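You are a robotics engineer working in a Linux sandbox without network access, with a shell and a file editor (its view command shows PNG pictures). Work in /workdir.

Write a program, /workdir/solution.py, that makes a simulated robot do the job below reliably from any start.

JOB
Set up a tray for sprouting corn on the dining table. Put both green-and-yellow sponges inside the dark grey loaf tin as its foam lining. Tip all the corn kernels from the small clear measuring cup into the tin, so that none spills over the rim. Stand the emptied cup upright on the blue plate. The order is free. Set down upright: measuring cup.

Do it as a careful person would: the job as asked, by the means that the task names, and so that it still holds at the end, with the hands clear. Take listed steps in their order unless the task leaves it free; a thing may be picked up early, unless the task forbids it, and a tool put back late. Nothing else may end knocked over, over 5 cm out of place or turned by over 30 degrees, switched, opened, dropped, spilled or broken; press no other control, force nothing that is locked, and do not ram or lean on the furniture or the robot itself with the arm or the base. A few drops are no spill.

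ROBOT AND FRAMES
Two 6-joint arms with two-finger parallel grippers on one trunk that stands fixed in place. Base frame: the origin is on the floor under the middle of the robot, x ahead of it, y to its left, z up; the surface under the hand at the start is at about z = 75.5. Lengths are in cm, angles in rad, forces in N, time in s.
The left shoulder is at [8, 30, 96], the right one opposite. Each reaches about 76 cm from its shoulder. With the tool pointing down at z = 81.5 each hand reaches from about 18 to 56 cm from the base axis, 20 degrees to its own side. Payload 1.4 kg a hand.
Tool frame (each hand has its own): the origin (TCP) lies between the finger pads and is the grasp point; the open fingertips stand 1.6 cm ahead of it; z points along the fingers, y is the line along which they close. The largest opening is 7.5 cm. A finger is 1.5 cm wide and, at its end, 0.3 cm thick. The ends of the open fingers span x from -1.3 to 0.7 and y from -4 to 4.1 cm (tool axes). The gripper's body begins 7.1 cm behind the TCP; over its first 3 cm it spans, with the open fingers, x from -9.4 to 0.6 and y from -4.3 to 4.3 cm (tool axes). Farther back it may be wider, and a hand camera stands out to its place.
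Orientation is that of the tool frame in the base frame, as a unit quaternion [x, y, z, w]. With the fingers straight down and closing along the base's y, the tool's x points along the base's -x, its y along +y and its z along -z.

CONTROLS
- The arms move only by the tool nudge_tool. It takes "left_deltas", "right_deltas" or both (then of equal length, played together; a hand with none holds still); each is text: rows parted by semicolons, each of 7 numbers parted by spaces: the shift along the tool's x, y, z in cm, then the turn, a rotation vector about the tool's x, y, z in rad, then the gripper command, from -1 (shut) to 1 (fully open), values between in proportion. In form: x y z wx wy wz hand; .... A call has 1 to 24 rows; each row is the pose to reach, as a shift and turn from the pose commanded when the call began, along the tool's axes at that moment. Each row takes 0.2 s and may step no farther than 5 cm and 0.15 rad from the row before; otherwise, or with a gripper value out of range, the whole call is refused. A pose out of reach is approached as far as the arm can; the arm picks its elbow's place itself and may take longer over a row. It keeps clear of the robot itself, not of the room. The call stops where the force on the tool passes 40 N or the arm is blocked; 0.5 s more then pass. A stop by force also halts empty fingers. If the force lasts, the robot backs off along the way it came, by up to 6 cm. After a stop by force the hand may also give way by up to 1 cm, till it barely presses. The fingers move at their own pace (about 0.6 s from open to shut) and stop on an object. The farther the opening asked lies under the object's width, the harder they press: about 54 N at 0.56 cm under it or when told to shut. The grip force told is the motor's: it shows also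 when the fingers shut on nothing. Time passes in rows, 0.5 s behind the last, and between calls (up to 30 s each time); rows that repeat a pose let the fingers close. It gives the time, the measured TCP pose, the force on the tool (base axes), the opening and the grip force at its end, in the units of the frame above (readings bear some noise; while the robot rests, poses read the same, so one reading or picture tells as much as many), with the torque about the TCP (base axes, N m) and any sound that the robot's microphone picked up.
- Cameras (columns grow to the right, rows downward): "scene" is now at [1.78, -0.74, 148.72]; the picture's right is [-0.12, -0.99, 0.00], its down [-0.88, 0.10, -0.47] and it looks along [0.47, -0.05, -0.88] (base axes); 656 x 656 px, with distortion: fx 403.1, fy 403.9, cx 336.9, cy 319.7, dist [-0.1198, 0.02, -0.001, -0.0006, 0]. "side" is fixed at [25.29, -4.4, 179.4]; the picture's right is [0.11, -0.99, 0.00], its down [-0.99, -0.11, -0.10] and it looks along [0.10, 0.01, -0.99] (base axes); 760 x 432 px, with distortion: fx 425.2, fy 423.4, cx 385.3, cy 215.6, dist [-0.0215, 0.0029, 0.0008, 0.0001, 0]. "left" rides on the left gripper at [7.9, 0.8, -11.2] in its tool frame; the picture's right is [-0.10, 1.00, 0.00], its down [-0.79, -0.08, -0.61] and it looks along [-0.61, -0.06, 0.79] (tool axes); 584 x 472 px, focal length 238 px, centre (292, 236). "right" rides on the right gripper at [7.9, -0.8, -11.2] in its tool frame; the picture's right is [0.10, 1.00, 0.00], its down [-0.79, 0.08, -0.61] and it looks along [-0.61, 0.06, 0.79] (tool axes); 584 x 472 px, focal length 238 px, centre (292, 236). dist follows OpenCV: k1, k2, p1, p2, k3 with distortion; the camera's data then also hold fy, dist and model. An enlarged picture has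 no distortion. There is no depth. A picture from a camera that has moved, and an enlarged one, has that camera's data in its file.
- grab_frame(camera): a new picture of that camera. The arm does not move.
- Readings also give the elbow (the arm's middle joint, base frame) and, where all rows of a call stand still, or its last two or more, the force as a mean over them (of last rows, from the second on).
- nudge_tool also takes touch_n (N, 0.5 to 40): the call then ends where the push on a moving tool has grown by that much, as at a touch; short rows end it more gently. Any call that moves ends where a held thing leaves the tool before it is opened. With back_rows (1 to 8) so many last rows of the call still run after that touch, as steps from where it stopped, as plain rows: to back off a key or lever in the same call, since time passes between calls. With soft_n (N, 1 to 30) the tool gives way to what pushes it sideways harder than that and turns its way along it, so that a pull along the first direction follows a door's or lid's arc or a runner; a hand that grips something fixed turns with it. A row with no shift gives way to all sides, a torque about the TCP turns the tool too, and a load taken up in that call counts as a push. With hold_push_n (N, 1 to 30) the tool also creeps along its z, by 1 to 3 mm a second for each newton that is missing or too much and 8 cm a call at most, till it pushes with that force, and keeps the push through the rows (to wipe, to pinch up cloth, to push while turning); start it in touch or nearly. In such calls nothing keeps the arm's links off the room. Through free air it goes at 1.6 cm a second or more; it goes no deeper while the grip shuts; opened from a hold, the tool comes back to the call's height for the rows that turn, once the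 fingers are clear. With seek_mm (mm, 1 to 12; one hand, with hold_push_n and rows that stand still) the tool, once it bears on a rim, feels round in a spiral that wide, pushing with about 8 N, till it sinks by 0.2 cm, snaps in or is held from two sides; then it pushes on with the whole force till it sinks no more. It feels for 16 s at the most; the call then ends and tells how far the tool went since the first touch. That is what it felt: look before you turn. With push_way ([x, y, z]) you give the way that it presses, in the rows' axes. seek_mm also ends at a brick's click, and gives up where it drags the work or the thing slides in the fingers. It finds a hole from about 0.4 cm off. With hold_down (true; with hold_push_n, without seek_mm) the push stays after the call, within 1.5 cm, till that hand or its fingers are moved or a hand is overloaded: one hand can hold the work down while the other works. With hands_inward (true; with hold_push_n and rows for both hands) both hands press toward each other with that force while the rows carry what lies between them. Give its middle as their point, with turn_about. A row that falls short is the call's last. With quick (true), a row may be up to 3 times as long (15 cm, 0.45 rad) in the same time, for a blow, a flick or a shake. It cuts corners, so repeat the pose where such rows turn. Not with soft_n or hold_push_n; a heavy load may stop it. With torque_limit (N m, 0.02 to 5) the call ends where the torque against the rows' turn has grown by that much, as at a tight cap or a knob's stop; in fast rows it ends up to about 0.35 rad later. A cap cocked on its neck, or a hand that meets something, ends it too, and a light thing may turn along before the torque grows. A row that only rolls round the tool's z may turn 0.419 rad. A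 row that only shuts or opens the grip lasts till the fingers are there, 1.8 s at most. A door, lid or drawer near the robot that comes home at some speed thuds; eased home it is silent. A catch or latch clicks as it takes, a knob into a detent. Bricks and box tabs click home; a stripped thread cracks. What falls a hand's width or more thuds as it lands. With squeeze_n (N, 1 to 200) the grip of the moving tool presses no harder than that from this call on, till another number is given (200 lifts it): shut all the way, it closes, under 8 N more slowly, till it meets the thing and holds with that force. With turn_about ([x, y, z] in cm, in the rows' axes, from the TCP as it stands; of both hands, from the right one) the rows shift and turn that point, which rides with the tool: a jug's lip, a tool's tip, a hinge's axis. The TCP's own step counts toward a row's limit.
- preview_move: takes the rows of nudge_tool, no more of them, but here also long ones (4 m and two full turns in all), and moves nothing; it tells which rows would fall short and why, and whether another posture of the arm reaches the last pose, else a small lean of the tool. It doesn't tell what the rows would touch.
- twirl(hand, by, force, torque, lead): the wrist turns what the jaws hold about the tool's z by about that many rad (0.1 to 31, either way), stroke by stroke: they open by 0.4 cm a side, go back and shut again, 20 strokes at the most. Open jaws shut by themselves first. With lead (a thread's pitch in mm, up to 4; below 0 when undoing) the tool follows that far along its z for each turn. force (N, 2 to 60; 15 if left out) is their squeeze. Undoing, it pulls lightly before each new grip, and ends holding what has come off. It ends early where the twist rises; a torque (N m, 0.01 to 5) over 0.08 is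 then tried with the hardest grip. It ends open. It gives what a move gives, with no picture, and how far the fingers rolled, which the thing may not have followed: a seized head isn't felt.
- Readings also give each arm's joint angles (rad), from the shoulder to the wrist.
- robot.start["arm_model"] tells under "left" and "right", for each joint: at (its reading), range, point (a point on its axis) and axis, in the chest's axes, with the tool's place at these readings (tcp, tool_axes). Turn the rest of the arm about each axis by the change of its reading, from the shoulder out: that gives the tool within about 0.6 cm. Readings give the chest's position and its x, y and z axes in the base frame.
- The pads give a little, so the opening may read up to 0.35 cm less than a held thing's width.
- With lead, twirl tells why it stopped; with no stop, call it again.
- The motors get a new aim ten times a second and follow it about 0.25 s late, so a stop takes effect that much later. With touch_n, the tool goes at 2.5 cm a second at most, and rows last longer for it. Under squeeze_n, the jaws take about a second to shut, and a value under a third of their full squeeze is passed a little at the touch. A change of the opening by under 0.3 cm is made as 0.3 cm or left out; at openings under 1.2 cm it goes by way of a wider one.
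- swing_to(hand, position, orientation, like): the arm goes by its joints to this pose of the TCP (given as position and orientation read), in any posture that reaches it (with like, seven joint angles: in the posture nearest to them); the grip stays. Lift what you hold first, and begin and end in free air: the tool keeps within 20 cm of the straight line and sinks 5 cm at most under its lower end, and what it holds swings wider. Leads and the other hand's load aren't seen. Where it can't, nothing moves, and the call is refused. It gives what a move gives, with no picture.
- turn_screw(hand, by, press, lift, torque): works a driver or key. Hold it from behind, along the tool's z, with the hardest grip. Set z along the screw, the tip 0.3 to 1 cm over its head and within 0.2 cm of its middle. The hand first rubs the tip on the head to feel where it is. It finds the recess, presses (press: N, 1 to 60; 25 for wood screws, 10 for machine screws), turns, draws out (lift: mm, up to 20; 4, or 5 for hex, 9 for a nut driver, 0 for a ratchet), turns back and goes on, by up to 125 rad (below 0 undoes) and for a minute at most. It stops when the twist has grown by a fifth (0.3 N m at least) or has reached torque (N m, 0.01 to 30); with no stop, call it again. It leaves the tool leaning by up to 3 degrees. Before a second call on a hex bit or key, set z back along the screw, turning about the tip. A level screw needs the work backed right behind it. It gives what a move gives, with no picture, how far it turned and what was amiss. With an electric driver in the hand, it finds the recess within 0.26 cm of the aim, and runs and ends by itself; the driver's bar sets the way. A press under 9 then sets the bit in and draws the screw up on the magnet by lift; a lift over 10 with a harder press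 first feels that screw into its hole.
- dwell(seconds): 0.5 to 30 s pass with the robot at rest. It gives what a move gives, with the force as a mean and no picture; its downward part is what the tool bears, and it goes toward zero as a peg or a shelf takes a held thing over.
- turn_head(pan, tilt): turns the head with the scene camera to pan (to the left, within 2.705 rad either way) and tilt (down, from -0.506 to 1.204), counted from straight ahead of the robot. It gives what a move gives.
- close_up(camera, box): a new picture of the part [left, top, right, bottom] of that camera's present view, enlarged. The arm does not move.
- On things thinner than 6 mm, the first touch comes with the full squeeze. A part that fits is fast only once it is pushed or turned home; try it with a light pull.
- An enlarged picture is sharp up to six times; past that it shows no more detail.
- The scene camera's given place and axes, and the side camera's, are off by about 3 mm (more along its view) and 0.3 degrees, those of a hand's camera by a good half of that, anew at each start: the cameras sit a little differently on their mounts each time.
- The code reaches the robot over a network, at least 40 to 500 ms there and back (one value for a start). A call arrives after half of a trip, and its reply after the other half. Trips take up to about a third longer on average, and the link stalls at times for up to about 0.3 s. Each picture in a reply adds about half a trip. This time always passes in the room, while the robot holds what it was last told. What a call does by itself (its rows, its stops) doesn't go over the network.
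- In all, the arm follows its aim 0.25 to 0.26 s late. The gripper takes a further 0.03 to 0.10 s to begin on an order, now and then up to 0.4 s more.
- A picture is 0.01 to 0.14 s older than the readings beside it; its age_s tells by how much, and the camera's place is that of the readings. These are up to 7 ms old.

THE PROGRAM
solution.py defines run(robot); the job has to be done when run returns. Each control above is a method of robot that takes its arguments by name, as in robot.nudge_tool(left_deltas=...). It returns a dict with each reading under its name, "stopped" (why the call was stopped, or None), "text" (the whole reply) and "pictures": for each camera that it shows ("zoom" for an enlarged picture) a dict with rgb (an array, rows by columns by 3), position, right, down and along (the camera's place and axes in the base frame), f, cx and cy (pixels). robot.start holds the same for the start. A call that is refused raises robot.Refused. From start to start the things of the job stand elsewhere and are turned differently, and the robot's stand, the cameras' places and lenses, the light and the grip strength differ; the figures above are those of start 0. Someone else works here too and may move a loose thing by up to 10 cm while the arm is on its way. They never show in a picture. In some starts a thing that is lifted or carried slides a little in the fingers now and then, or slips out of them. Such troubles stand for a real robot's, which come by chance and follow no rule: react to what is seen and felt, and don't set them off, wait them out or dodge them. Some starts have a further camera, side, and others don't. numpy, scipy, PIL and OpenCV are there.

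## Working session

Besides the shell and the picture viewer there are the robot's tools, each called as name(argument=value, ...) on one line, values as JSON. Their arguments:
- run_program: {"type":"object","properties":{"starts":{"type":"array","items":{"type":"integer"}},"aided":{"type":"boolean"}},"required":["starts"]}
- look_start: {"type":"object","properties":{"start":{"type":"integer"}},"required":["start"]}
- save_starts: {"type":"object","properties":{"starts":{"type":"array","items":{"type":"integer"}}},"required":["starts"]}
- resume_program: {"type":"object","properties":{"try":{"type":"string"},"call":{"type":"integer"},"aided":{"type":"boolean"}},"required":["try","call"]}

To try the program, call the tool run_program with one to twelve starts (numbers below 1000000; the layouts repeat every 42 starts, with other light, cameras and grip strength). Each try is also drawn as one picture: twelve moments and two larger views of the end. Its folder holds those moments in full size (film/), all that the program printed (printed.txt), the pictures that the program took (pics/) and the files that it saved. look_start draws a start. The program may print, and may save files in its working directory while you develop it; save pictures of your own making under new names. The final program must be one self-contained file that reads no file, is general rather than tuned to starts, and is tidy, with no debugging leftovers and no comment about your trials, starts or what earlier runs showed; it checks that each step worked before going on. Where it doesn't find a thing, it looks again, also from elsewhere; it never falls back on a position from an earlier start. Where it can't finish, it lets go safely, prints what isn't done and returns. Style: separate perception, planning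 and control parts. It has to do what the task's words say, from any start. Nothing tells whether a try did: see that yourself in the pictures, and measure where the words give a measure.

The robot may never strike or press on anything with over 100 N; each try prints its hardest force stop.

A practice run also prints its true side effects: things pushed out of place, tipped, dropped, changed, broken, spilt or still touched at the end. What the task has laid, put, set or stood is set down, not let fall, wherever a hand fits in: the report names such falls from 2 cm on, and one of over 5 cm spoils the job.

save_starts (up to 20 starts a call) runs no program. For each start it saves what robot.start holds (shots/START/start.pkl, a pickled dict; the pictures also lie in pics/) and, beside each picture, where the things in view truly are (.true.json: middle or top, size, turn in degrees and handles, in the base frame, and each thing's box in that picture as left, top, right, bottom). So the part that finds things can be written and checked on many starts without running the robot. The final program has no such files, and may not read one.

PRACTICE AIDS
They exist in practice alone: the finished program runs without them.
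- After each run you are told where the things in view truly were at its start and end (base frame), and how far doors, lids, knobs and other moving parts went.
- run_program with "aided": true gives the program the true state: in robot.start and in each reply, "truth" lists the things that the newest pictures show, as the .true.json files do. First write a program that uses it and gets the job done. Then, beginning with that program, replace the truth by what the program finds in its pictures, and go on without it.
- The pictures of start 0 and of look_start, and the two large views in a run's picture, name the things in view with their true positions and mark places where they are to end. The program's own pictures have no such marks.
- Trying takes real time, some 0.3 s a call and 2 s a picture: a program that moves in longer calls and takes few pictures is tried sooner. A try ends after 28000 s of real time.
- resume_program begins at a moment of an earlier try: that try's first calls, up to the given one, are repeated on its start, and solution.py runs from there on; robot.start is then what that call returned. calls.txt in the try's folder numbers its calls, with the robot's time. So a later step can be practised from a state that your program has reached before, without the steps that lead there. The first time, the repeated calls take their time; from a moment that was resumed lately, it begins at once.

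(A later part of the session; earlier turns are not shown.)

View /tmp/a.png

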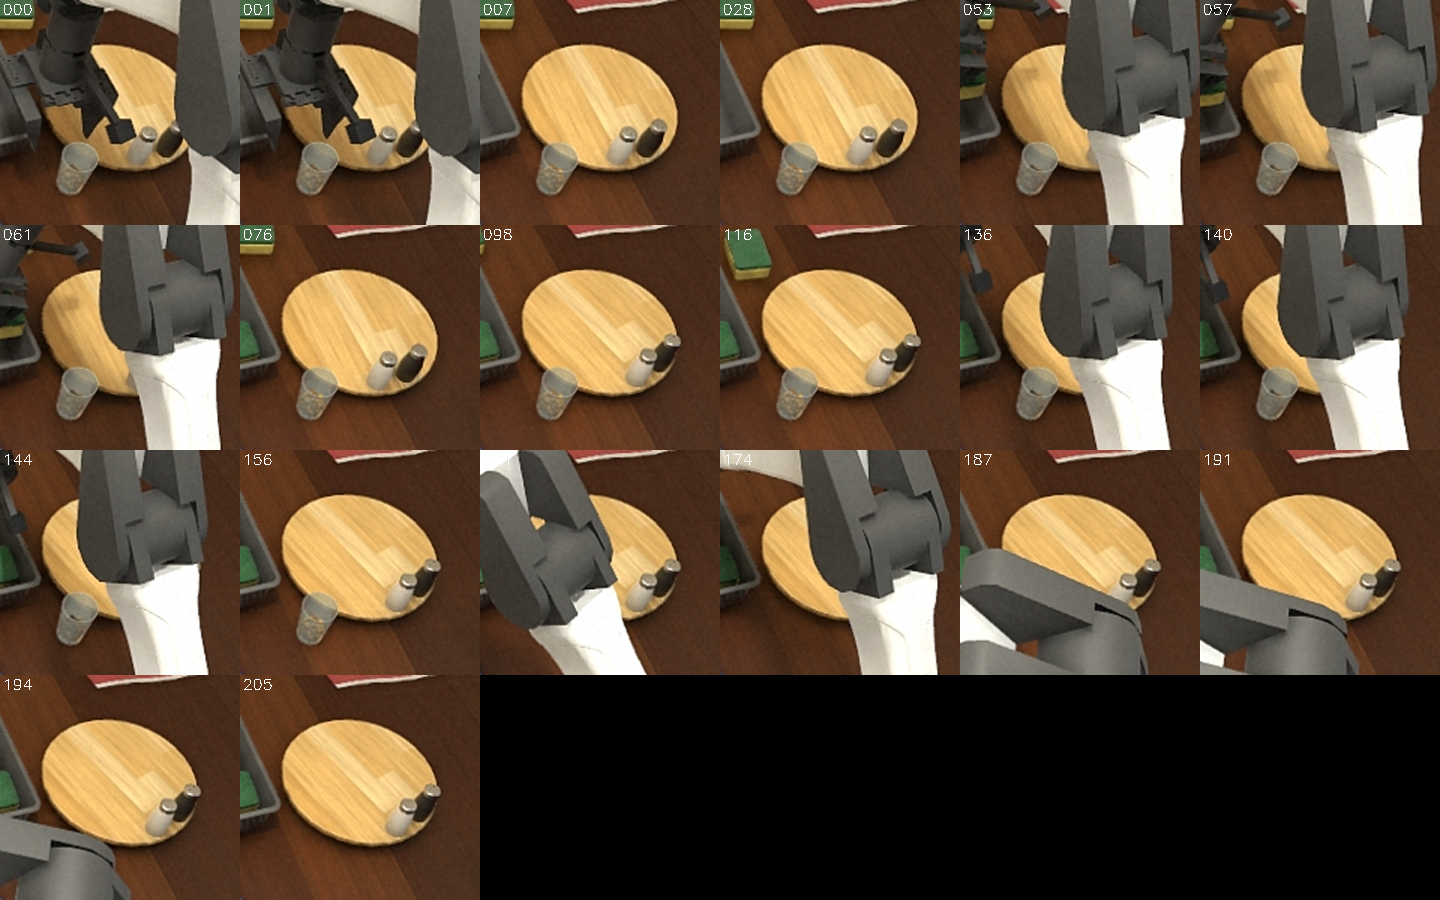

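```bash
cd /workdir/dev; cat s3_plan.py
```

```text
# ======================================================================================
# Planning
# ======================================================================================

LEAST_ROOM = 0.04
GRIP_PITCHES = deg([-30, -15, 0, 10, 20, 25, 30, 35, 40, 45, 50])
GRIP_OFFSETS = np.array([-3.0, -2.0, 0.0, 2.0])   # of the TCP along a sponge
GRIP_DEPTH = 2.0                                  # of the fingertips under a sponge's top
DRAG_DEPTH, DRAG_LAG = 1.3, 0.8                   # how deep a dragging fingertip is told to go, and how far it lags
TIPPING = np.array([3.8, 3.2])                    # a dragged sponge tips with less than this ahead of the fingertip
EASY_GRIP = 0.3                                   # what even an easy grip costs
HOVER = 6.5
RELEASE_OPENING = 7.0
CUP_GRIP_HEIGHT = 5.3
CUP_PITCHES = deg([-42, 57, -47, 62, -37])        # below zero, the camera looks into the cup
POUR_TILTS = deg([0, 10, 20, 30, 40, 50, 60, 70, 80, 90, 100, 110, 119, 127])
CARRY_HEIGHT = TABLE + TIN_HEIGHT + 2.5           # of a carried cup's foot
REST = np.array([-0.6, -0.5, 0.0, 1.3, 0.9, np.pi / 2, 0.0])    # folded upright, out of the head camera's way
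TUCK = np.array([0.0, -0.1, 0.0, 1.75, 1.4, np.pi / 2, 0.0])   # drawn in, on the way up from the start


def shortfall(value, wanted):
    return np.clip(1.0 - value / wanted, 0.0, None) ** 2


@dataclass
class Way:
    """A sponge's poses under a fingertip, the places where that may touch it, and the risk of each."""
    sponges: Pose
    contacts: np.ndarray
    risks: np.ndarray
    normal: np.ndarray = None     # of the side that is pushed; none where the finger presses from above


@dataclass
class Slide:
    """A fingertip's way with a sponge: two tool poses that lead to it, then those in touch."""
    tools: Pose
    from_above: bool
    end: Pose


@dataclass
class Planner:
    """Finds hand poses and paths for one arm. Costs run from 0 (easy) up; inf is impossible."""
    chain: Chain
    spare: float = 1.0        # reach that a grip on a sponge leaves unused, for what a look from close by corrects
    mishaps: list = field(default_factory=list)       # tool poses at which a step has failed

    def distance(self, place):
        return np.linalg.norm((place - self.chain.root)[:2])

    def measure(self, world, tools, hull):
        """Joint room and clearance of a stack of tool poses."""
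        q, room = self.chain.joints(tools)
        links, radii = self.chain.arm_hull(q)
        centres = np.concatenate([tools.outer(hull[:, :3]), links], -2)
        return room, world.gap(centres, np.r_[hull[:, 3], radii])

    def rate(self, world, paths, hull, least=0.3, wanted=1.2, spare=0.0):
        """Cost of each of N short paths, given as tool poses (N, K). Poses that failed more than once cost extra."""
        room = self.chain.joints(paths, spare)[1].min(-1)
        cost = np.full(len(room), np.inf)
        good = np.flatnonzero(room > LEAST_ROOM)
        if len(good):
            gap = self.measure(world, paths[good], hull)[1].min(-1)
            cost[good] = np.where(gap > least, 2.0 * shortfall(room[good], 0.3) + 4.0 * shortfall(gap, wanted), np.inf)
        failures = sum(alike(paths[:, 0], tool, 12.0, deg(20)) for tool in self.mishaps)
        return cost + 2.5 * np.maximum(failures - 1, 0)

    def entry(self, tools, rise=HOVER):
        """The way down to each tool pose, as poses (N, K) from the bottom up."""
        return Pose.stack([tools.moved(h * UP) for h in (0.0, 1.5, 3.5, rise)], 1)

    # ---- sponges ----

    @staticmethod
    def sponge_grips(sponges, flip, pitch, offset, lean):
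        """Tool poses that take flat sponges across their width."""
        azimuth = sponges.yaw + flip
        axes = tool_axes(azimuth, pitch, lean)
        tips = np.array([(x, y, 1.6) for x in (-1.0, 0.6) for y in (-3.9, 3.9)])
        drop = -(tips @ inverse(axes))[..., 2].min(-1)
        rise = SPONGE[2] - GRIP_DEPTH - 2.0 * np.abs(lean) + drop
        return Pose(sponges.at + heading(azimuth) * offset[..., None] + rise[..., None] * UP, axes)

    def holds(self):
        """A sponge's pose in the tool frame for each grip pitch and offset."""
        pitch, offset = grid(GRIP_PITCHES, GRIP_OFFSETS)
        return self.sponge_grips(Pose(np.zeros(3)), 0 * pitch, pitch, offset, 0 * pitch).inv()

    def best_grip(self, world, sponge, hold_costs):
        """The best grip on a sponge in a world without it, given what each hold will cost afterwards: cost, tool pose."""
        pitches, offsets = grid(GRIP_PITCHES, GRIP_OFFSETS)
        hold, flip, lean = grid(np.flatnonzero(np.isfinite(hold_costs)), [0.0, np.pi], deg([0, -5, 5, -10, 10]))
        if not len(hold):
            return np.inf, None
        tools = self.sponge_grips(sponge, flip, pitches[hold], offsets[hold], lean)
        cost = self.rate(world, self.entry(tools), sighted_hull(), least=0.5, spare=max(self.spare, 0.0))
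        cost += hold_costs[hold] + (lean / deg(7)) ** 2 + (offsets[hold] / 4) ** 2 + 0.3 * pitches[hold] ** 2
        best = cost.argmin()
        return cost[best], tools[best]

    def set_downs(self, world, spot, holds):
        """For each hold, the best way to lay the sponge at a spot (a pose on its floor): costs, tool poses."""
        hold, flip, tilt, lean = grid(np.arange(len(holds)), [0.0, np.pi], deg([0, -8, 8, -16]), deg([0, -6, 6]))
        facing = np.sign(holds.axes[hold, 0, 0])          # so that a tilt adds to the hand's pitch, however the sponge points
        axes = rot(Z, spot.yaw + flip) @ rot(X, lean) @ rot(Y, facing * tilt)
        height = half_height(axes)
        resting = Pose(spot.at + height[:, None] * UP, axes) @ holds[hold].inv()
        base = 1.2 * (height - SPONGE[2]) + (lean / deg(10)) ** 2
        costs, tools = np.full(len(holds), np.inf), [None] * len(holds)
        for fall in (0.0, 0.7, 1.4, 2.4):
            prior = base + 1.2 * fall + 3.0 * np.maximum(fall + height - SPONGE[2] - 1.4, 0)
            tried = np.flatnonzero(prior < costs[hold])
            poses = resting[tried].moved(fall * UP)
            cost = prior[tried] + self.rate(world, self.entry(poses, HOVER - fall), hand_hull(RELEASE_OPENING), 0.1, 1.0)
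            for k in np.flatnonzero(np.isfinite(cost)):
                if cost[k] < costs[hold[tried[k]]]:
                    costs[hold[tried[k]]], tools[hold[tried[k]]] = cost[k], poses[k]
        return costs, tools

    def grip_trouble(self, world, sponges, hold_costs):
        """How far each of N sponge poses is from an easy grip; smooth also where none is possible."""
        pitches, offsets = grid(GRIP_PITCHES, GRIP_OFFSETS)
        usable = np.flatnonzero(np.isfinite(hold_costs) & (offsets <= 0))
        usable = usable[np.argsort(hold_costs[usable] - 0.5 * pitches[usable])][:10]
        n, hold, flip, lean = grid(np.arange(len(sponges)), usable, [0.0, np.pi], deg([0, -5, 5]))
        tools = self.sponge_grips(sponges[n], flip, pitches[hold], offsets[hold], lean)
        room = self.chain.joints(Pose.stack([tools, tools.moved(HOVER * UP)]), self.spare)[1].min(0)
        cost = 5.0 * np.maximum(0.4 - room, 0) + hold_costs[hold] - hold_costs[usable].min() + (lean / deg(7)) ** 2
        cost = cost.reshape(len(sponges), -1)
        few = np.argsort(cost, 1)[:, :8] + cost.shape[1] * np.arange(len(sponges))[:, None]
        gap = self.measure(world, tools[few], sighted_hull())[1]
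        return (cost.ravel()[few] + 2.5 * np.maximum(1.1 - gap, 0)).min(1)

    @staticmethod
    def slides(sponge):
        """Ways to move a flat sponge with one fingertip.

        Pressed on the top, it follows without turning, and stays flat while enough of it lies ahead of
        the finger. Pushed low on a side, it turns about a fixed centre.
        """
        shares = np.linspace(0, 1, 5)
        on_top = block(np.linspace(-3.2, 3.2, 9), np.linspace(-1.8, 1.8, 7), [SPONGE[2]])
        inside = (SPONGE[:2] - np.abs(on_top[:, :2])).min(1)
        for way in heading(np.arange(24) * np.pi / 12):
            ahead = (SPONGE[:2] - np.abs(on_top[:, :2] + TIPPING * way[:2])).min(1)
            risks = 5.0 * shortfall(ahead, 1.9) + 2.0 * shortfall(inside, 2.4) + 0.4 * np.cross(on_top, way)[:, 2] ** 2
            usable = np.argsort(risks + 2.0 * np.abs(np.cross(on_top, way)[:, 2]))[:16]
            for length in (4.0, 7.0, 10.0):
                yield Way(sponge @ Pose(shares[:, None] * length * way, rot(Z, 0 * shares)), on_top[usable], risks[usable])
        for axis, side, end, slant in itertools.product((0, 1), (-1, 1), (-1, 1), deg([-25, 0, 25])):
            contact, normal = np.array([0.0, 0.0, -0.2]), np.zeros(3)
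            contact[axis], contact[1 - axis], normal[axis] = side * SPONGE[axis], end * (SPONGE[1 - axis] - 2.1), -side
            force = rot(Z, slant) @ normal
            curvature = np.cross(contact, force)[2] / 4.2 ** 2
            if abs(curvature) < 0.05:
                continue
            pivot = np.cross(UP, force) / curvature
            for angle in deg([20, 35, 50, 65]):
                turned = rot(Z, shares * angle * np.sign(curvature))
                if angle / abs(curvature) < 8.0:
                    yield Way(sponge @ Pose(pivot - turned @ pivot, turned), contact[None], np.full(1, 0.8), normal)

    def finger_path(self, world, way, end):
        """The best slide for a way, from beside or above the sponge to the end, and its cost."""
        start, from_above = way.sponges[0], way.normal is None
        bearing = np.arctan2(*(start.at - self.chain.root)[1::-1])
        k, swing, pitch, roll = grid(np.arange(len(way.contacts)), deg([-20, -5, 5, 20]), deg([20, 35, 50, 56, 62, 70]),
                                     deg([0, -60, 60, -85, 85, -105, 105]))
        axes = tool_axes(bearing + swing, pitch) @ rot(Z, roll)
        tips = np.swapaxes(way.sponges.outer(way.contacts), 0, 1)[k]
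        tips[:, -1] += from_above * DRAG_LAG * unit(tips[:, -1] - tips[:, 0])
        first = tips[:, :1] + (1.5 * UP if from_above else -2.0 * start.axes @ way.normal)
        tips = np.concatenate([first + 4.5 * UP, first, tips], 1)
        paths = Pose(tips - (axes @ FINGERTIP)[:, None], np.repeat(axes[:, None], tips.shape[1], 1))
        hull = hand_hull(0.0)
        cost = self.rate(world, paths, hull, least=0.6, wanted=1.5, spare=min(self.spare - 1.1, -0.1))
        cost += 0.5 * pitch ** 2 + way.risks[k]
        good = np.flatnonzero(np.isfinite(cost))
        if len(good):
            states = way.sponges[[0, 0, 0, 1, 2, 3, 4]]
            gaps = box_distance((paths[good].outer(hull[:, :3]) - states.at[:, None]) @ states.axes, SPONGE) - hull[:, 3]
            clear = np.minimum(gaps[:, :2].min((1, 2)), gaps[:, 2:, hull[:, 2] < -1.0].min((1, 2)))
            cost[good] += np.where(clear > 0.3, 3.0 * shortfall(clear, 1.0), np.inf)
            cost[good] += 8.0 * np.maximum(world.hidden_share(start, paths[good, 0].outer(HAND_CAMERA[None])) - 0.15, 0.0)
        return cost.min(), Slide(paths[cost.argmin()], from_above, end)

    def within_reach(self, tools):
        """The tool poses, each pitched about its fingertip by as little as keeps the arm off full stretch."""
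        tips = tools.outer(FINGERTIP[None])
        across = unit(np.cross(tips - self.chain.root, UP))
        turns = Rotation.from_rotvec((across * deg(np.arange(7.0))[:, None]).reshape(-1, 3)).as_matrix()
        axes = turns.reshape(len(tools), -1, 3, 3) @ tools.axes[:, None]
        options = Pose(tips - axes @ FINGERTIP, axes)
        return options[np.arange(len(tools)), np.minimum(self.chain.joints(options)[1], 0.2).argmax(1)]

    def slide_options(self, world, sponge, hold_costs):
        """The ways that keep a sponge clear of things and of the table's edge: effort, trouble left, way."""
        ways, efforts = [], []
        for way in self.slides(sponge):
            gaps, inward = world.sponge_gap(way.sponges), world.top(way.sponges.at)
            if gaps[1:].min() > min(0.8, gaps[0] - 0.1) and inward[1:].min() >= min(7.0, inward[0]):
                ways.append(way)
                efforts.append(0.4 + 0.03 * np.linalg.norm(way.sponges.at[-1] - sponge.at) + shortfall(gaps[-1], 2.5))
        ends = [way.sponges[-1] for way in ways]
        return zip(efforts, self.grip_trouble(world, Pose.stack(ends), hold_costs), ways) if ways else ()

    def best_slide(self, world, sponge, hold_costs, limit):
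        """Best-first search for slides that lead to an easy grip; the world is without the sponge.

        Tells the first slide on the cheapest way to a grip, if all of that costs less than `limit`, else None.
        """
        def same(a, b):
            return np.linalg.norm(a.at - b.at) < 2.5 and abs(wrap(a.yaw - b.yaw, np.pi)) < deg(15)

        def branch(pose, spent, first):
            visited.append(pose)
            for effort, trouble, way in self.slide_options(world, pose, hold_costs):
                heapq.heappush(queue, (spent + effort + trouble, next(order), spent + effort, way, False, first))

        queue, visited, order, best = [], [], itertools.count(), None
        branch(sponge, 0.0, None)
        while queue and len(visited) < 14 and limit > hold_costs.min() + queue[0][0] + EASY_GRIP:
            estimate, _, spent, way, checked, first = heapq.heappop(queue)
            end = way.sponges[-1]
            if any(same(end, pose) for pose in visited):
                continue
            if not checked:
                cost, slide = self.finger_path(world, way, end)
                if np.isfinite(cost):
                    heapq.heappush(queue, (estimate + 0.5 * cost, next(order), spent + 0.5 * cost, way, True, first or slide))
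                continue
            cost = spent + self.best_grip(world, end, hold_costs)[0]
            if cost < limit:
                best, limit = first, cost
            branch(end, spent, first)
        return best

    def best_topple(self, world, sponge):
        """How to pull a standing or leaning sponge over by its top, toward the arm if there is room: cost, slide."""
        top = np.abs(sponge.axes[2]).argmax()
        contact = np.eye(3)[top] * SPONGE * np.sign(sponge.axes[2])
        face = np.arctan2(*(sponge.axes[:, 2] * np.copysign(1.0, sponge.axes[2, 2]))[1::-1])
        on_end = abs(sponge.axes[2, 0]) > abs(sponge.axes[2, 1])
        floor = TABLE + TIN_FLOOR * world.in_tin(sponge)
        options = []
        for turn, toll in ((0.0, 0.0), (np.pi, 4.0 * abs(sponge.axes[2, 2])), (np.pi / 2, 2.0), (-np.pi / 2, 2.0)):
            stroke = (SPONGE[2] + SPONGE[0 if on_end else 1]) * heading(face + turn)
            end = Pose.flat(*(sponge.at + stroke)[:2], floor + SPONGE[2] + 0.3, face + (0.0 if on_end else np.pi / 2))
            way = Way(sponge.moved(np.linspace(0, 1, 5)[:, None] * stroke), contact[None], np.zeros(1))
            cost, slide = self.finger_path(world, way, end)
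            cost += toll + 2.0 * max(-world.sponge_gap(end), 0.0) + 20.0 * shortfall(world.top(end.at), 7.0)
            options.append((cost + 0.3 * max(self.distance(end.at) - 62.0, 0.0), slide))
        return min(options, key=lambda option: option[0])

    # ---- cup ----

    @staticmethod
    def cup_grip(pitch):
        """The tool in the frame of the held cup."""
        return Pose(np.array([-0.3 * np.sign(pitch), 0.0, CUP_GRIP_HEIGHT]), tool_axes(0.0, pitch))

    @staticmethod
    def laden_hull(grip):
        return np.concatenate([hand_hull(2 * CUP_MOUTH), carried(cup_hull(), grip.inv())])

    def cup_stands(self, world, place, grip):
        """The hand at a standing cup from all sides: costs, and the cup's poses turned with the hand."""
        azimuth = np.arange(48) * np.pi / 24
        cups = Pose.flat(*(np.full(len(azimuth), value) for value in place), azimuth)
        paths = self.entry(cups @ grip, CARRY_HEIGHT - place[2])
        return self.rate(replace(world, cup=None), paths, hand_hull(OPENING), least=0.5, wanted=2.0), cups

    def carry(self, world, start, end, grip):
        """Poses of the upright cup from one place to another, round the shoulder and well above things, or None."""
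        ends = np.stack([start.at, end.at]) - self.chain.root
        share, rises = np.linspace(0, 1, 16), np.array([0.0, 3.0, 7.0])
        radius, bearing, height = (np.interp(share, [0, 1], values) for values in
                                   (np.hypot(ends[:, 0], ends[:, 1]), np.arctan2(ends[:, 1], ends[:, 0]), ends[:, 2]))
        heights = height + rises[:, None] * np.minimum(1, 5 * np.minimum(share, 1 - share))
        at = self.chain.root + heading(bearing) * radius[:, None] + heights[..., None] * UP
        short = wrap(end.yaw - start.yaw)
        for turn in (short, short - 2 * np.pi * np.sign(short)):
            cups = Pose(at, rot(Z, start.yaw + share * turn + 0 * heights))
            room, gap = self.measure(replace(world, cup=None), cups @ grip, self.laden_hull(grip))
            possible = (room.min(1) > LEAST_ROOM / 2) & (gap.min(1) > min(1.5, gap[0, 0] - 0.2, gap[0, -1] - 0.2))
            cost = 2.0 * shortfall(room.min(1), 0.2) + 4.0 * shortfall(gap, 5.0).mean(1) + 0.02 * rises
            if possible.any():
                return cups[np.where(possible, cost, np.inf).argmin()]
        return None

    def pours(self, world, grip):
        """Ways to tip the cup over the tin with its lip low, best first: cost and the cup's poses.

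        The lip lies on the side of the cup that is turned away from the hand, clear of the fingers.
        """
        world = replace(world, cup=None)
        camera_up = grip.axes[0, 2] < 0
        sides = np.pi + deg([0, -30, 30, -60, 60]) if camera_up else deg([0, -20, 20, -40, 40])
        way, drift, side, along, back = grid(np.arange(24) * np.pi / 12, deg([0, -35, 35, -70, 70]), sides,
                                             np.arange(-6.0, 7.0, 3.0), [0.0, 7.0])
        ways = way[:, None] + drift[:, None] * (POUR_TILTS - deg(90)) / POUR_TILTS[-1]
        axes = rot(Z, ways) @ rot(Y, POUR_TILTS) @ rot(Z, -side)[:, None]
        stream = heading(way - world.tin.yaw)
        lips = world.tin.outer(np.stack([along, -1.5 * stream[:, 1], 0 * along], -1))
        inward = unit((self.chain.root - lips) * [1, 1, 0]) * back[:, None]
        lips = lips[:, None] + inward[:, None] * np.clip(1 - POUR_TILTS / deg(40), 0, 1)[:, None]
        lowest = np.interp(POUR_TILTS, deg([0, 30, 80, 130]),
                           [CARRY_HEIGHT - TABLE + CUP_HEIGHT, 14.5, TIN_HEIGHT, TIN_HEIGHT + 0.5])
        lip = CUP_MOUTH * heading(side) + CUP_HEIGHT * UP
        cups = Pose(lips + lowest[:, None] * UP - apply(axes, lip[:, None]), axes)
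        room = self.chain.joints(cups[:, 1::2].moved(UP) @ grip)[1].min(1)
        ahead = TIN_MOUTH[0] - np.abs(along + 4.0 * stream[:, 0])
        prior = (3.0 * shortfall(room, 0.3) + 1.0 * stream[:, 1] ** 2 + 4.0 * shortfall(ahead, 9.0)
                 + 4.0 * shortfall(TIN_MOUTH[0] - np.abs(along), 8.0) + 0.3 * drift ** 2 + 0.1 * back)
        order = [k for k in np.argsort(prior) if room[k] > LEAST_ROOM][:200]
        cups, hull = cups[order], self.laden_hull(grip)
        rise, tight = np.zeros(cups.at.shape[:2]), np.ones(cups.at.shape[:2], bool)
        for _ in range(10):
            tight[tight] = self.measure(world, cups[tight].moved(rise[tight][:, None] * UP) @ grip, hull)[1] < 1.5
            rise += 0.8 * tight
        steps = np.abs(np.subtract.outer(*2 * [np.arange(len(POUR_TILTS))]))
        rise = (rise[:, None, :] - 1.5 * steps).max(-1)
        cups = cups.moved(rise[..., None] * UP)
        cost = prior[order] + 0.7 * rise[:, POUR_TILTS > deg(65)].mean(1)
        cost[tight.any(1) | (self.chain.joints(cups @ grip)[1].min(1) < LEAST_ROOM)] = np.inf
        return [(cost[k], cups[k]) for k in np.argsort(cost) if np.isfinite(cost[k])]

    def best_stand(self, world, stands, other, grip):
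        """Of the cup's stands, the best one that a carry links with the upright pose `other`: cost, pose."""
        costs, cups = stands
        costs = costs + 0.3 * np.abs(wrap(cups.yaw - other.yaw))
        for k in np.argsort(costs)[:min(10, np.isfinite(costs).sum())]:
            if self.carry(world, cups[k].moved((CARRY_HEIGHT - cups.at[k, 2]) * UP), other, grip) is not None:
                return costs[k], cups[k]
        return np.inf, None

    def best_pour(self, world, cup, grip):
        """For the carried cup, the way to the tin and its poses while it is tipped, or None."""
        for _, cups in self.pours(world, grip)[:25]:
            way = self.carry(world, cup, cups[0], grip)
            if way is not None:
                return way, cups
        return None

    def to_plate(self, world, cup, grip):
        """For the carried cup, the way to above the plate and its pose on it, or None."""
        stand = self.best_stand(world, self.cup_stands(world, world.plate.at + PLATE_FLOOR * UP, grip), cup, grip)[1]
        way = stand and self.carry(world, cup, levelled(stand, CARRY_HEIGHT), grip)
        return way and (way, stand)

    def best_cup_plan(self, world):
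        """How to take the cup so that it can be poured and stood on the plate: cost, grip, cup pose."""
        best = (np.inf, None, None)
        for pitch in CUP_PITCHES:
            grip = self.cup_grip(pitch)
            takes = self.cup_stands(world, world.cup.at, grip)
            leaves = self.cup_stands(world, world.plate.at + PLATE_FLOOR * UP, grip)
            if np.isinf(takes[0].min() + leaves[0].min()):
                continue
            seen = set()
            for cost, cups in self.pours(world, grip):
                key = round(float(cups.yaw[0]) / 0.5)
                if cost + takes[0].min() + leaves[0].min() >= best[0]:
                    break
                if key not in seen:
                    seen.add(key)
                    taking, cup = self.best_stand(world, takes, cups[0], grip)
                    total = cost + taking + self.best_stand(world, leaves, cups[0], grip)[0]
                    best = min(best, (total, grip, cup), key=lambda plan: plan[0])
        return best

    # ---- free moves ----

    def raised(self, tool, height):
        """Two poses on the way up: straight at first, then leaning back as far as the arm's length asks."""
        inward = unit((self.chain.root - tool.at) * [1, 1, 0])
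        tops = tool.moved(height * UP + np.arange(6.0)[:, None] * inward)
        room = np.minimum(self.chain.joints(tops)[1], 2 * LEAST_ROOM)
        return Pose.chain([tool.moved(min(height, HOVER) * UP), tops[int(room.argmax())]])

    def way_down(self, world, tool, level, hull):
        """Poses that swing a raised load round the shoulder and lower it over a free place, or None.

        With the tool at the height `level`, the load would stand on the table.
        """
        swing, inward = grid(deg(np.arange(-60, 61, 5)), [0.0, 5.0, 10.0, -5.0])
        share, radial = np.minimum(np.arange(11) / 7, 1.0), tool.at - self.chain.root
        turns = rot(Z, swing[:, None] * share)
        at = self.chain.root + apply(turns, radial - (inward[:, None] * share)[..., None] * unit(radial * [1, 1, 0]))
        at[:, -4:, 2] = np.linspace(tool.at[2], level + 2.0, 4)
        paths, ends = Pose(at, turns @ tool.axes), at[:, -1] + (TABLE + 1.0 - level - 2.0) * UP
        cost = self.rate(world, paths[:, 1:], hull, least=0.5, wanted=2.0) + np.abs(swing) + 0.05 * np.abs(inward)
        cost += 3.0 * shortfall(world.things_distance(ends), 14.0) + np.where(world.top(ends) > 8.0, 0.0, np.inf)
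        return paths[cost.argmin()] if np.isfinite(cost.min()) else None

    def lookout(self, world):
        """A tool pose from which the hand camera looks down on the tin and what is round it, or None."""
        pitch, back = grid(deg([-30, -15, 0, 15]), [-8.0, -4.0, 0.0, 5.0, 10.0, 15.0])
        bearing = np.arctan2(*(world.tin.at - self.chain.root)[1::-1])
        tools = Pose(world.tin.at + 20.0 * UP - back[:, None] * heading(bearing), tool_axes(bearing, pitch))
        cost = self.rate(world, tools[:, None], hand_hull(OPENING), least=2.0) + 0.1 * back + pitch
        return tools[cost.argmin()] if np.isfinite(cost.min()) else None

    def route(self, world, start, goal, hull):
        """Joint angles on a clear way from one posture to another: as low as is safe, else by the rest posture."""
        def lifted(q, share):
            return q + share * (REST - q) * [0, 1, 0, 1, 1, 0, 0]

        high = min(np.abs((q - REST)[[1, 3, 4]]).max() for q in (start, goal)) < 0.15
        best, widest = None, -np.inf
        for share in (0.8,) if high else (0.0, 0.15, 0.3, 0.5, 0.8):
            corners = [start, lifted(start, share), lifted(goal, share), goal]
            path = np.concatenate([np.linspace(a, b, 12)[1:] for a, b in zip(corners, corners[1:])])
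            tools = self.chain.tool(np.r_[[start], path])
            gap = self.measure(world, tools, hull)[1]
            margin = gap.min() - min(3.0, gap[0] - 0.2, gap[-1] - 0.2)
            if margin > widest:
                best, widest = path, margin
            if margin >= 0:
                break
        return best


def tin_spots(world, inside):
    """Where a further sponge can lie in the tin: (cost, pose on the floor), lengthwise or across."""
    free = [(-TIN_BED[0], TIN_BED[0])]
    for sponge in inside:
        along = world.tin.inner(sponge.outer(sponge_hull()[:, :3]))[:, 0]
        low, high = along.min() - 0.6, along.max() + 0.6
        free = [part for a, b in free for part in ((a, min(b, low)), (max(a, high), b))]
    lengthwise, across = (SPONGE[0], 0.0, 0.0, 0.3, [0.6]), (SPONGE[1], np.pi / 2, 0.4, 1.4, [1.6, 2.3, 3.0, 4.3, 5.1])
    spots = []
    for (a, b), (half, yaw, bed, needed, margins) in itertools.product(free, (lengthwise, across)):
        slack = b - a - 2 * half
        if slack < needed:
            continue
        margins = [min(m, slack / 2) for m in (margins + [slack / 2, 2.0] if inside else margins)]
        for along in sorted({round(u, 1) for m in margins for u in (a + half + m, b - half - m)}, key=abs):
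            tight = min(along - half - a, b - along - half) if inside else 1.0
            spots.append((2.0 * bed + 1.5 * shortfall(tight, 1.3), world.tin @ Pose.flat(along, 0.0, TIN_FLOOR + bed, yaw)))
    on_the_other = [(along, yaw) for along in (-5.0, 0.0, 5.0) for yaw in (0.0, np.pi / 2)]
    return spots or [(0.0, world.tin @ Pose.flat(along, 0.0, TIN_FLOOR + 2 * SPONGE[2], yaw)) for along, yaw in on_the_other]


def lining_costs(planners, world):
    """The spots for the next sponge, their own costs, and for each arm what each hold will cost at each spot.

    The world is without that sponge. A spot's own cost also counts how well it leaves room for the other one.
    """
    waiting = [s for s in world.sponges if not world.in_tin(s)]
    own, spots = zip(*tin_spots(world, [s for s in world.sponges if world.in_tin(s)]))
    own = np.array(own)
    costs = {side: np.array([p.set_downs(world, spot, p.holds())[0] for spot in spots]) for side, p in planners.items()}
    if waiting:
        reach = {side: p.distance(waiting[0].at) for side, p in planners.items()}
        second = own + np.min([costs[side].min(1) for side in planners if reach[side] <= max(min(reach.values()), 58.0)], 0)
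        along = np.array([world.tin.inner(spot.at)[0] for spot in spots])
        half = np.array([np.abs(world.tin.axes[:, 0] @ spot.axes) @ SPONGE for spot in spots])
        between = np.abs(along[:, None] - along) - half[:, None] - half
        own = own + np.where(between > 1.1, np.minimum(second, 20.0) + 9.0 * shortfall(between, 2.3), 30.0).min(1)
    return spots, own, costs


def sponge_plan(planners, world, sponge, slide_toll):
    """The arm that is to handle a sponge next, and its grip pose, or a slide if that gains more than the toll, or None."""
    rest = world.without(sponge)
    _, own, costs = lining_costs(planners, rest)
    holds = {side: (own[:, None] + cost).min(0) for side, cost in costs.items()}
    grips = {side: p.best_grip(rest, sponge, holds[side]) for side, p in planners.items()}
    side = min(grips, key=lambda name: grips[name][0])
    cost, grip = grips[side]
    for other in sorted(planners, key=lambda name: planners[name].distance(sponge.at)):
        limit = cost - slide_toll
        if limit > holds[other].min() + EASY_GRIP + 1.0:
            slide = planners[other].best_slide(rest, sponge, holds[other], limit)
            if slide is not None:
                return other, slide
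    return side, grip if np.isfinite(cost) else None


def topple_plan(planners, world, sponge):
    """The arm that is to pull a sponge over, and its slide or None."""
    options = {side: p.best_topple(world.without(sponge), sponge) for side, p in planners.items()}
    side = min(options, key=lambda name: options[name][0])
    return side, options[side][1] if np.isfinite(options[side][0]) else None


def lining_pose(planners, side, world, held):
    """The tool pose at which an arm best lets go of the sponge that it holds, or None."""
    spots, own, _ = lining_costs(planners, world)
    options = [planners[side].set_downs(world, spot, held[None]) for spot in spots]
    return options[np.argmin(own + [costs[0] for costs, _ in options])][1][0]
```

```bash
cd /workdir/dev; cat s0_head.py s1_geom.py; grep -n "clutter" s2_see.py
```

```text
"""Line the loaf tin with both sponges, tip the corn into it and stand the cup on the plate.

Parts: geometry (things, arm, clearances), perception (pictures to poses),
planning (poses to hand paths), control (hand paths to robot calls) and the job itself.
Lengths are in cm, angles in rad, all in the base frame unless a name says otherwise.
"""
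import heapq
import itertools
from contextlib import suppress
from dataclasses import dataclass, field, replace

import cv2
import numpy as np
from scipy import ndimage
from scipy.spatial.transform import Rotation, Slerp

# ======================================================================================
# Geometry
# ======================================================================================

TABLE = 75.5
SPONGE = np.array([4.75, 3.25, 1.6])      # half sizes
TIN_RIM = np.array([12.55, 6.55])         # half sizes: outside of the rim, mouth, floor
TIN_MOUTH = np.array([11.8, 5.8])
TIN_BED = np.array([10.7, 4.8])
TIN_HEIGHT, TIN_FLOOR = 7.0, 0.5
CUP_HEIGHT, CUP_MOUTH, CUP_FOOT = 7.5, 2.6, 2.0
PLATE_RADIUS, PLATE_HEIGHT, PLATE_WELL, PLATE_FLOOR = 9.5, 2.2, 5.0, 0.6
STAND_HEIGHT = 2.8                        # of a serving stand
BOARD = (np.array([4.0, 0.0, 87.8]), np.array([11.5, 41.5, 1.7]))   # the robot's shoulder board
OPENING = 7.5
FINGERTIP = np.array([-0.2, 0.0, 1.6])    # in the tool frame, jaws shut
HAND_CAMERA = np.array([8.1, 0.0, -11.2])

X, Y, Z = 0, 1, 2
UP = np.array([0.0, 0.0, 1.0])
deg = np.radians


def unit(v):
    v = np.asarray(v, float)
    return v / np.maximum(np.linalg.norm(v, axis=-1, keepdims=True), 1e-9)


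def wrap(angle, period=2 * np.pi):
    return (angle + period / 2) % period - period / 2


def heading(angle):
    angle = np.asarray(angle, float)
    return np.stack([np.cos(angle), np.sin(angle), np.zeros_like(angle)], -1)


def rot(axis, angle):
    """Rotation matrices about the X, Y or Z axis."""
    angle = np.asarray(angle, float)
    i, j = (axis + 1) % 3, (axis + 2) % 3
    m = np.zeros(angle.shape + (3, 3))
    m[..., axis, axis] = 1.0
    m[..., i, i] = m[..., j, j] = np.cos(angle)
    m[..., j, i] = np.sin(angle)
    m[..., i, j] = -np.sin(angle)
    return m


def apply(matrix, vector):
    return np.einsum("...ij,...j->...i", matrix, vector)


def inverse(matrix):
    return np.swapaxes(matrix, -1, -2)


def tool_axes(azimuth, pitch, lean=0.0):
    """Tool orientation: down, pitched toward `azimuth` (camera trailing), leant about that way."""
    return rot(Z, azimuth) @ rot(X, lean) @ rot(Y, np.pi - np.asarray(pitch, float))


def grid(*values):
    """All combinations of the given values, as one flat array for each."""
    return [a.ravel() for a in np.meshgrid(*values, indexing="ij")]


def box_distance(local, half):
    d = np.abs(local) - half
    return np.linalg.norm(np.maximum(d, 0), axis=-1) + np.minimum(d.max(-1), 0)


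@dataclass
class Pose:
    """A frame, or a stack of frames: origin and axes (as columns)."""
    at: np.ndarray
    axes: np.ndarray = field(default_factory=lambda: np.eye(3))

    @staticmethod
    def flat(x, y, z, yaw=0.0):
        return Pose(np.stack(np.broadcast_arrays(x, y, z), -1).astype(float), rot(Z, yaw))

    @staticmethod
    def stack(poses, axis=0):
        return Pose(np.stack([p.at for p in poses], axis), np.stack([p.axes for p in poses], axis))

    @staticmethod
    def chain(parts):
        """One stack of the poses in a list of poses and stacks."""
        return Pose(np.concatenate([p.at.reshape(-1, 3) for p in parts]),
                    np.concatenate([p.axes.reshape(-1, 3, 3) for p in parts]))

    @property
    def yaw(self):
        return np.arctan2(self.axes[..., 1, 0], self.axes[..., 0, 0])

    def __getitem__(self, index):
        return Pose(self.at[index], self.axes[index])

    def __len__(self):
        return len(self.at)

    def __bool__(self):
        return True

    def __matmul__(self, other):
        return Pose(self.at + apply(self.axes, other.at), self.axes @ other.axes)

    def inv(self):
        return Pose(-apply(inverse(self.axes), self.at), inverse(self.axes))

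    def moved(self, shift):
        at = self.at + shift
        return Pose(at, np.broadcast_to(self.axes, at.shape + (3,)))

    def outer(self, points):
        """Points (M, 3) of this frame in the outer frame: (..., M, 3)."""
        return self.at[..., None, :] + points @ inverse(self.axes)

    def inner(self, points):
        return (points - self.at) @ self.axes


def alike(pose, other, shift, turn):
    """Whether poses differ by less than a shift and a turn."""
    return (np.linalg.norm(pose.at - other.at, axis=-1) < shift) & ((pose.axes * other.axes).sum((-1, -2)) > 1 + 2 * np.cos(turn))


def levelled(pose, z=None):
    return Pose.flat(pose.at[0], pose.at[1], pose.at[2] if z is None else z, pose.yaw)


def lies_flat(sponge):
    return abs(sponge.axes[2, 2]) > 0.9


def half_height(axes):
    """How high a sponge's middle is above its lowest corner."""
    return np.abs(axes[..., 2, :]) @ SPONGE


def hand_hull(opening):
    """Spheres (x, y, z, radius) in the tool frame that cover fingers, gripper and camera."""
    outline = ([(0.45, z) for z in (1.45, 0.5, -0.5, -1.5, -2.5, -3.5, -4.6, -5.8)]
               + [(-0.9, 1.45), (-2.4, 0.1), (-3.9, -1.3), (-5.4, -2.5), (-7.3, -3.7), (-9.2, -5.9)]
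               + [(x, -4.6) for x in (-1.0, -2.6, -4.2, -5.9, -7.6, -9.2)])
    hull = [(x, side * (opening / 2 + 0.15 + 0.37 * min(1.45 - z, 6.1)), z, 0.15)
            for x, z in outline for side in (-1, 1)]
    hull += [(x, y, -7.0, 1.0) for x in (-0.4, -8.4) for y in (-3.4, -1.7, 0.0, 1.7, 3.4)]
    hull += [(-4.4, y, -7.0, 1.0) for y in (-3.4, 3.4)]
    hull += [(-4.4, 0.0, z, 3.1) for z in (-9.0, -12.5, -16.5)]
    hull += [(x, 0.0, -11.1, 0.9) for x in (0.0, 1.6, 3.2, 4.8, 6.4)] + [(*HAND_CAMERA, 1.9)]
    hull = np.array(hull)
    hull[:, 3] += 0.03 * np.maximum(np.linalg.norm(hull[:, :3], axis=1) - 5.0, 0.0)
    return hull


def sighted_hull():
    """The open hand, and the camera's line of sight to its fingers."""
    line = np.linspace(HAND_CAMERA, np.zeros(3), 20)[3:-4]
    return np.concatenate([hand_hull(OPENING), np.c_[line, np.full(len(line), -0.3)]])


def sponge_hull():
    x, y, z = grid([-1, 0, 1], [-1, 1], [-1, 1])
    return np.c_[np.stack([x, y, z], -1) * (SPONGE - 0.6), np.full(len(x), 0.6)]


def cup_hull():
    """Spheres in the cup's frame, whose origin is the middle of its foot."""
    angle, height = grid(np.arange(8) * np.pi / 4, [0.3, 2.6, 4.9, CUP_HEIGHT - 0.3])
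    radius = CUP_FOOT + (CUP_MOUTH - CUP_FOOT) * height / CUP_HEIGHT - 0.3
    return np.c_[heading(angle) * radius[:, None] + height[:, None] * UP, np.full(len(angle), 0.4)]


def carried(hull, held):
    """The hull of a held thing in the tool frame."""
    return np.c_[held.outer(hull[:, :3]), hull[:, 3]]


class Chain:
    """Closed-form kinematics of one arm: base yaw, three pitch joints, wrist yaw and roll."""
    OFFSET, UPPER, FORE, WRIST = 2.0, 26.4, (-6.0, 24.5), 7.4
    SLACK = 0.35              # kept short of full stretch, where the joints race
    TCP = np.array([4.4, 0.0, 16.63])

    def __init__(self, side, model, chest):
        self.sign = -1.0 if side == "left" else 1.0
        self.root = np.array([model["point"][0][0], model["point"][0][1], 0.0]) + chest
        self.limits = np.array(model["range"], float)

    def joints(self, tool, spare=0.0):
        """Joint angles (elbow up) and the room left: rad to a limit, or a fifth of the cm to full stretch less `spare`."""
        w = tool.at - tool.axes @ self.TCP - self.root
        yaw = np.arctan2(w[..., 1], w[..., 0])
        local = rot(Z, -yaw) @ tool.axes
        pitch = np.arctan2(local[..., 0, 2], local[..., 2, 2]) % (2 * np.pi)
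        swing = -np.arcsin(np.clip(local[..., 1, 2], -1, 1))
        roll = np.arctan2(local[..., 1, 0], local[..., 1, 1])
        r = np.hypot(w[..., 0], w[..., 1]) - self.OFFSET - self.WRIST * np.sin(pitch)
        z = w[..., 2] - self.WRIST * np.cos(pitch)
        fore, crook = np.hypot(*self.FORE), np.arctan2(*self.FORE)
        span = np.hypot(r, z)
        used = np.minimum(span, self.UPPER + fore - self.SLACK)
        bend = np.arccos(np.clip((used ** 2 - self.UPPER ** 2 - fore ** 2) / (2 * self.UPPER * fore), -1, 1))
        shoulder = np.arctan2(r, z) - np.arctan2(fore * np.sin(bend), self.UPPER + fore * np.cos(bend))
        elbow = bend - crook
        q = np.stack([self.sign * yaw, shoulder, 0 * yaw, elbow, wrap(pitch - shoulder - elbow),
                      np.pi / 2 + self.sign * swing, self.sign * roll], -1)
        room = np.delete(np.minimum(q - self.limits[:, 0], self.limits[:, 1] - q), 2, -1).min(-1)
        room = np.minimum(room, 1.3 - np.abs(swing))
        return q, np.minimum(room, (self.UPPER + fore - spare - span) / 5.0)

    def bend(self, q):
        """The angle by which the elbow is short of straight."""
        return q[..., 3] + np.arctan2(*self.FORE)

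    def attainable(self, tools):
        """The joint angles that come nearest to the tool poses."""
        return np.clip(self.joints(tools)[0], *(self.limits * 0.99).T)

    def _links(self, q):
        base = rot(Z, self.sign * q[..., 0])
        pitches = np.cumsum(q[..., [1, 3, 4]], -1)
        upper, fore, wrist = (base @ rot(Y, pitches[..., k]) for k in range(3))
        elbow = self.root + base @ [self.OFFSET, 0, 0] + upper @ [0, 0, self.UPPER]
        return elbow, Pose(elbow + fore @ [self.FORE[0], 0, self.FORE[1]], wrist)

    def tool(self, q):
        q = np.asarray(q, float)
        _, wrist = self._links(q)
        axes = wrist.axes @ rot(X, self.sign * (q[..., 5] - np.pi / 2)) @ rot(Z, self.sign * q[..., 6])
        return Pose(wrist.at + wrist.axes @ [0, 0, self.WRIST] + axes @ self.TCP, axes)

    def arm_hull(self, q):
        """Centres and radii of spheres on the forearm, the wrist and its motor."""
        elbow, wrist = self._links(q)
        motor = wrist.outer(np.array([[0, 0, 0], [-3.5, 0, self.WRIST], [-7.0, 0, self.WRIST]]))
        fore = np.stack([wrist.at + share * (elbow - wrist.at) for share in (0.3, 0.6)], -2)
        return np.concatenate([motor, fore], -2), np.array([4.8, 3.6, 3.8, 4.0, 4.0])

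    def body(self, q, opening):
        """Centres and radii of spheres that cover the whole arm, as a camera sees it."""
        elbow, wrist = self._links(q)
        links = np.concatenate([np.linspace(self.root, elbow, 8), np.linspace(elbow, wrist.at, 8), self.arm_hull(q)[0]])
        hand = hand_hull(opening)
        return np.r_[links, self.tool(q).outer(hand[:, :3])], np.r_[np.full(len(links), 5.0), hand[:, 3] + 1.2]


class Field:
    """Values on a regular grid in the base frame, read at the nearest cell."""

    def __init__(self, values, corner, cell=1.0):
        self.values, self.corner, self.cell = values, np.asarray(corner, float), cell

    def __call__(self, points):
        index = np.rint((points[..., :self.values.ndim] - self.corner) / self.cell).astype(int)
        return self.values[tuple(np.moveaxis(np.clip(index, 0, np.array(self.values.shape) - 1), -1, 0))]


@dataclass
class World:
    """What is on the table. Tin, plate and cup have their origin on the table, a sponge in its middle."""
    tin: Pose = None
    plate: Pose = None
    cup: Pose = None
    sponges: tuple = ()
    corn: bool = True         # whether corn shows in the cup
    clutter: Field = None     # distance to everything else that stands on the table
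    top: Field = None         # distance inward from the table's edge

    def missing(self):
        named = {"the tin": self.tin, "the plate": self.plate, "the cup": self.cup}
        return [name for name, pose in named.items() if pose is None] + ["a sponge"] * (2 - len(self.sponges))

    def without(self, sponge):
        return replace(self, sponges=tuple(s for s in self.sponges if s is not sponge))

    def with_tin(self, tin):
        """The world after the tin has been moved, with what is in it."""
        shift = tin @ self.tin.inv()
        return replace(self, tin=tin, sponges=tuple(shift @ s if self.in_tin(s) else s for s in self.sponges))

    def in_tin(self, sponge):
        middle = self.tin.inner(sponge.at)
        return bool((np.abs(middle[:2]) < TIN_MOUTH).all())

    def on_plate(self, thing):
        return bool(np.linalg.norm((thing.at - self.plate.at)[:2]) < PLATE_WELL)

    def tin_distance(self, points):
        local = self.tin.inner(points)
        height = local[..., 2]
        share = np.clip(height / TIN_HEIGHT, 0, 1)[..., None]
        out = box_distance(local[..., :2], TIN_BED + (TIN_MOUTH - TIN_BED) * share - 0.8) - 0.8
        wall = box_distance(np.stack([out - 0.38, height], -1), [0.38, TIN_HEIGHT])
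        return np.where(out < 0, np.minimum(wall, height - TIN_FLOOR), wall)

    def plate_distance(self, points):
        radius = np.linalg.norm(points[..., :2] - self.plate.at[:2], axis=-1)
        top = np.interp(radius, [PLATE_WELL, PLATE_WELL + 1.5, PLATE_RADIUS], [PLATE_FLOOR, 1.7, PLATE_HEIGHT])
        return box_distance(np.stack([radius, points[..., 2] - TABLE - top + 9], -1), [PLATE_RADIUS, 9])

    def things_distance(self, points):
        """Signed distance of points to the things on the table."""
        found = [np.full(points.shape[:-1], 50.0)]
        if self.tin is not None:
            found.append(self.tin_distance(points))
        if self.plate is not None:
            found.append(self.plate_distance(points))
        if self.cup is not None:
            local = self.cup.inner(points)
            radial = np.stack([np.hypot(local[..., 0], local[..., 1]), local[..., 2] - CUP_HEIGHT / 2], -1)
            found.append(box_distance(radial, [CUP_MOUTH + 0.4, CUP_HEIGHT / 2 + 0.4]))
        found += [box_distance(s.inner(points), SPONGE) for s in self.sponges]
        if self.clutter is not None:
            found.append(self.clutter(points))
        return np.minimum.reduce(found)

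    def sponge_gap(self, sponges):
        """Clearance from the things of a further sponge at each of the given poses."""
        hull = sponge_hull()
        return (self.things_distance(sponges.outer(hull[:, :3])) - hull[:, 3]).min(-1)

    def hidden_share(self, sponge, cameras):
        """How much of a sponge the tin hides from cameras at the places (N, 1, 3)."""
        rays = self.tin.inner(np.linspace(cameras, sponge.outer(sponge_hull()[:, :3]), 12))
        return (box_distance(rays, np.r_[TIN_RIM, TIN_HEIGHT]) < 0).any(0).mean(-1) * (not self.in_tin(sponge))

    def gap(self, centres, radii):
        """Least clearance of each set of spheres (..., M, 3) from table, things and board."""
        gaps = centres[..., 2] - radii - TABLE
        low = gaps < 17.0
        points = centres[low]
        distance = np.minimum(self.things_distance(points), box_distance(points - BOARD[0], BOARD[1]) - 1.0)
        gaps[low] = np.minimum(gaps[low], distance - np.broadcast_to(radii, gaps.shape)[low])
        return gaps.min(-1)


369:def find_clutter(view, known, top):
393:    """The world with its fields of the table's top and of the clutter on it."""
397:    solids = find_clutter(view, known, top)[..., None] > np.arange(20.0)
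400:                   clutter=Field(ndimage.distance_transform_edt(~solids) - 0.3, PLAN[0, 0]))
```

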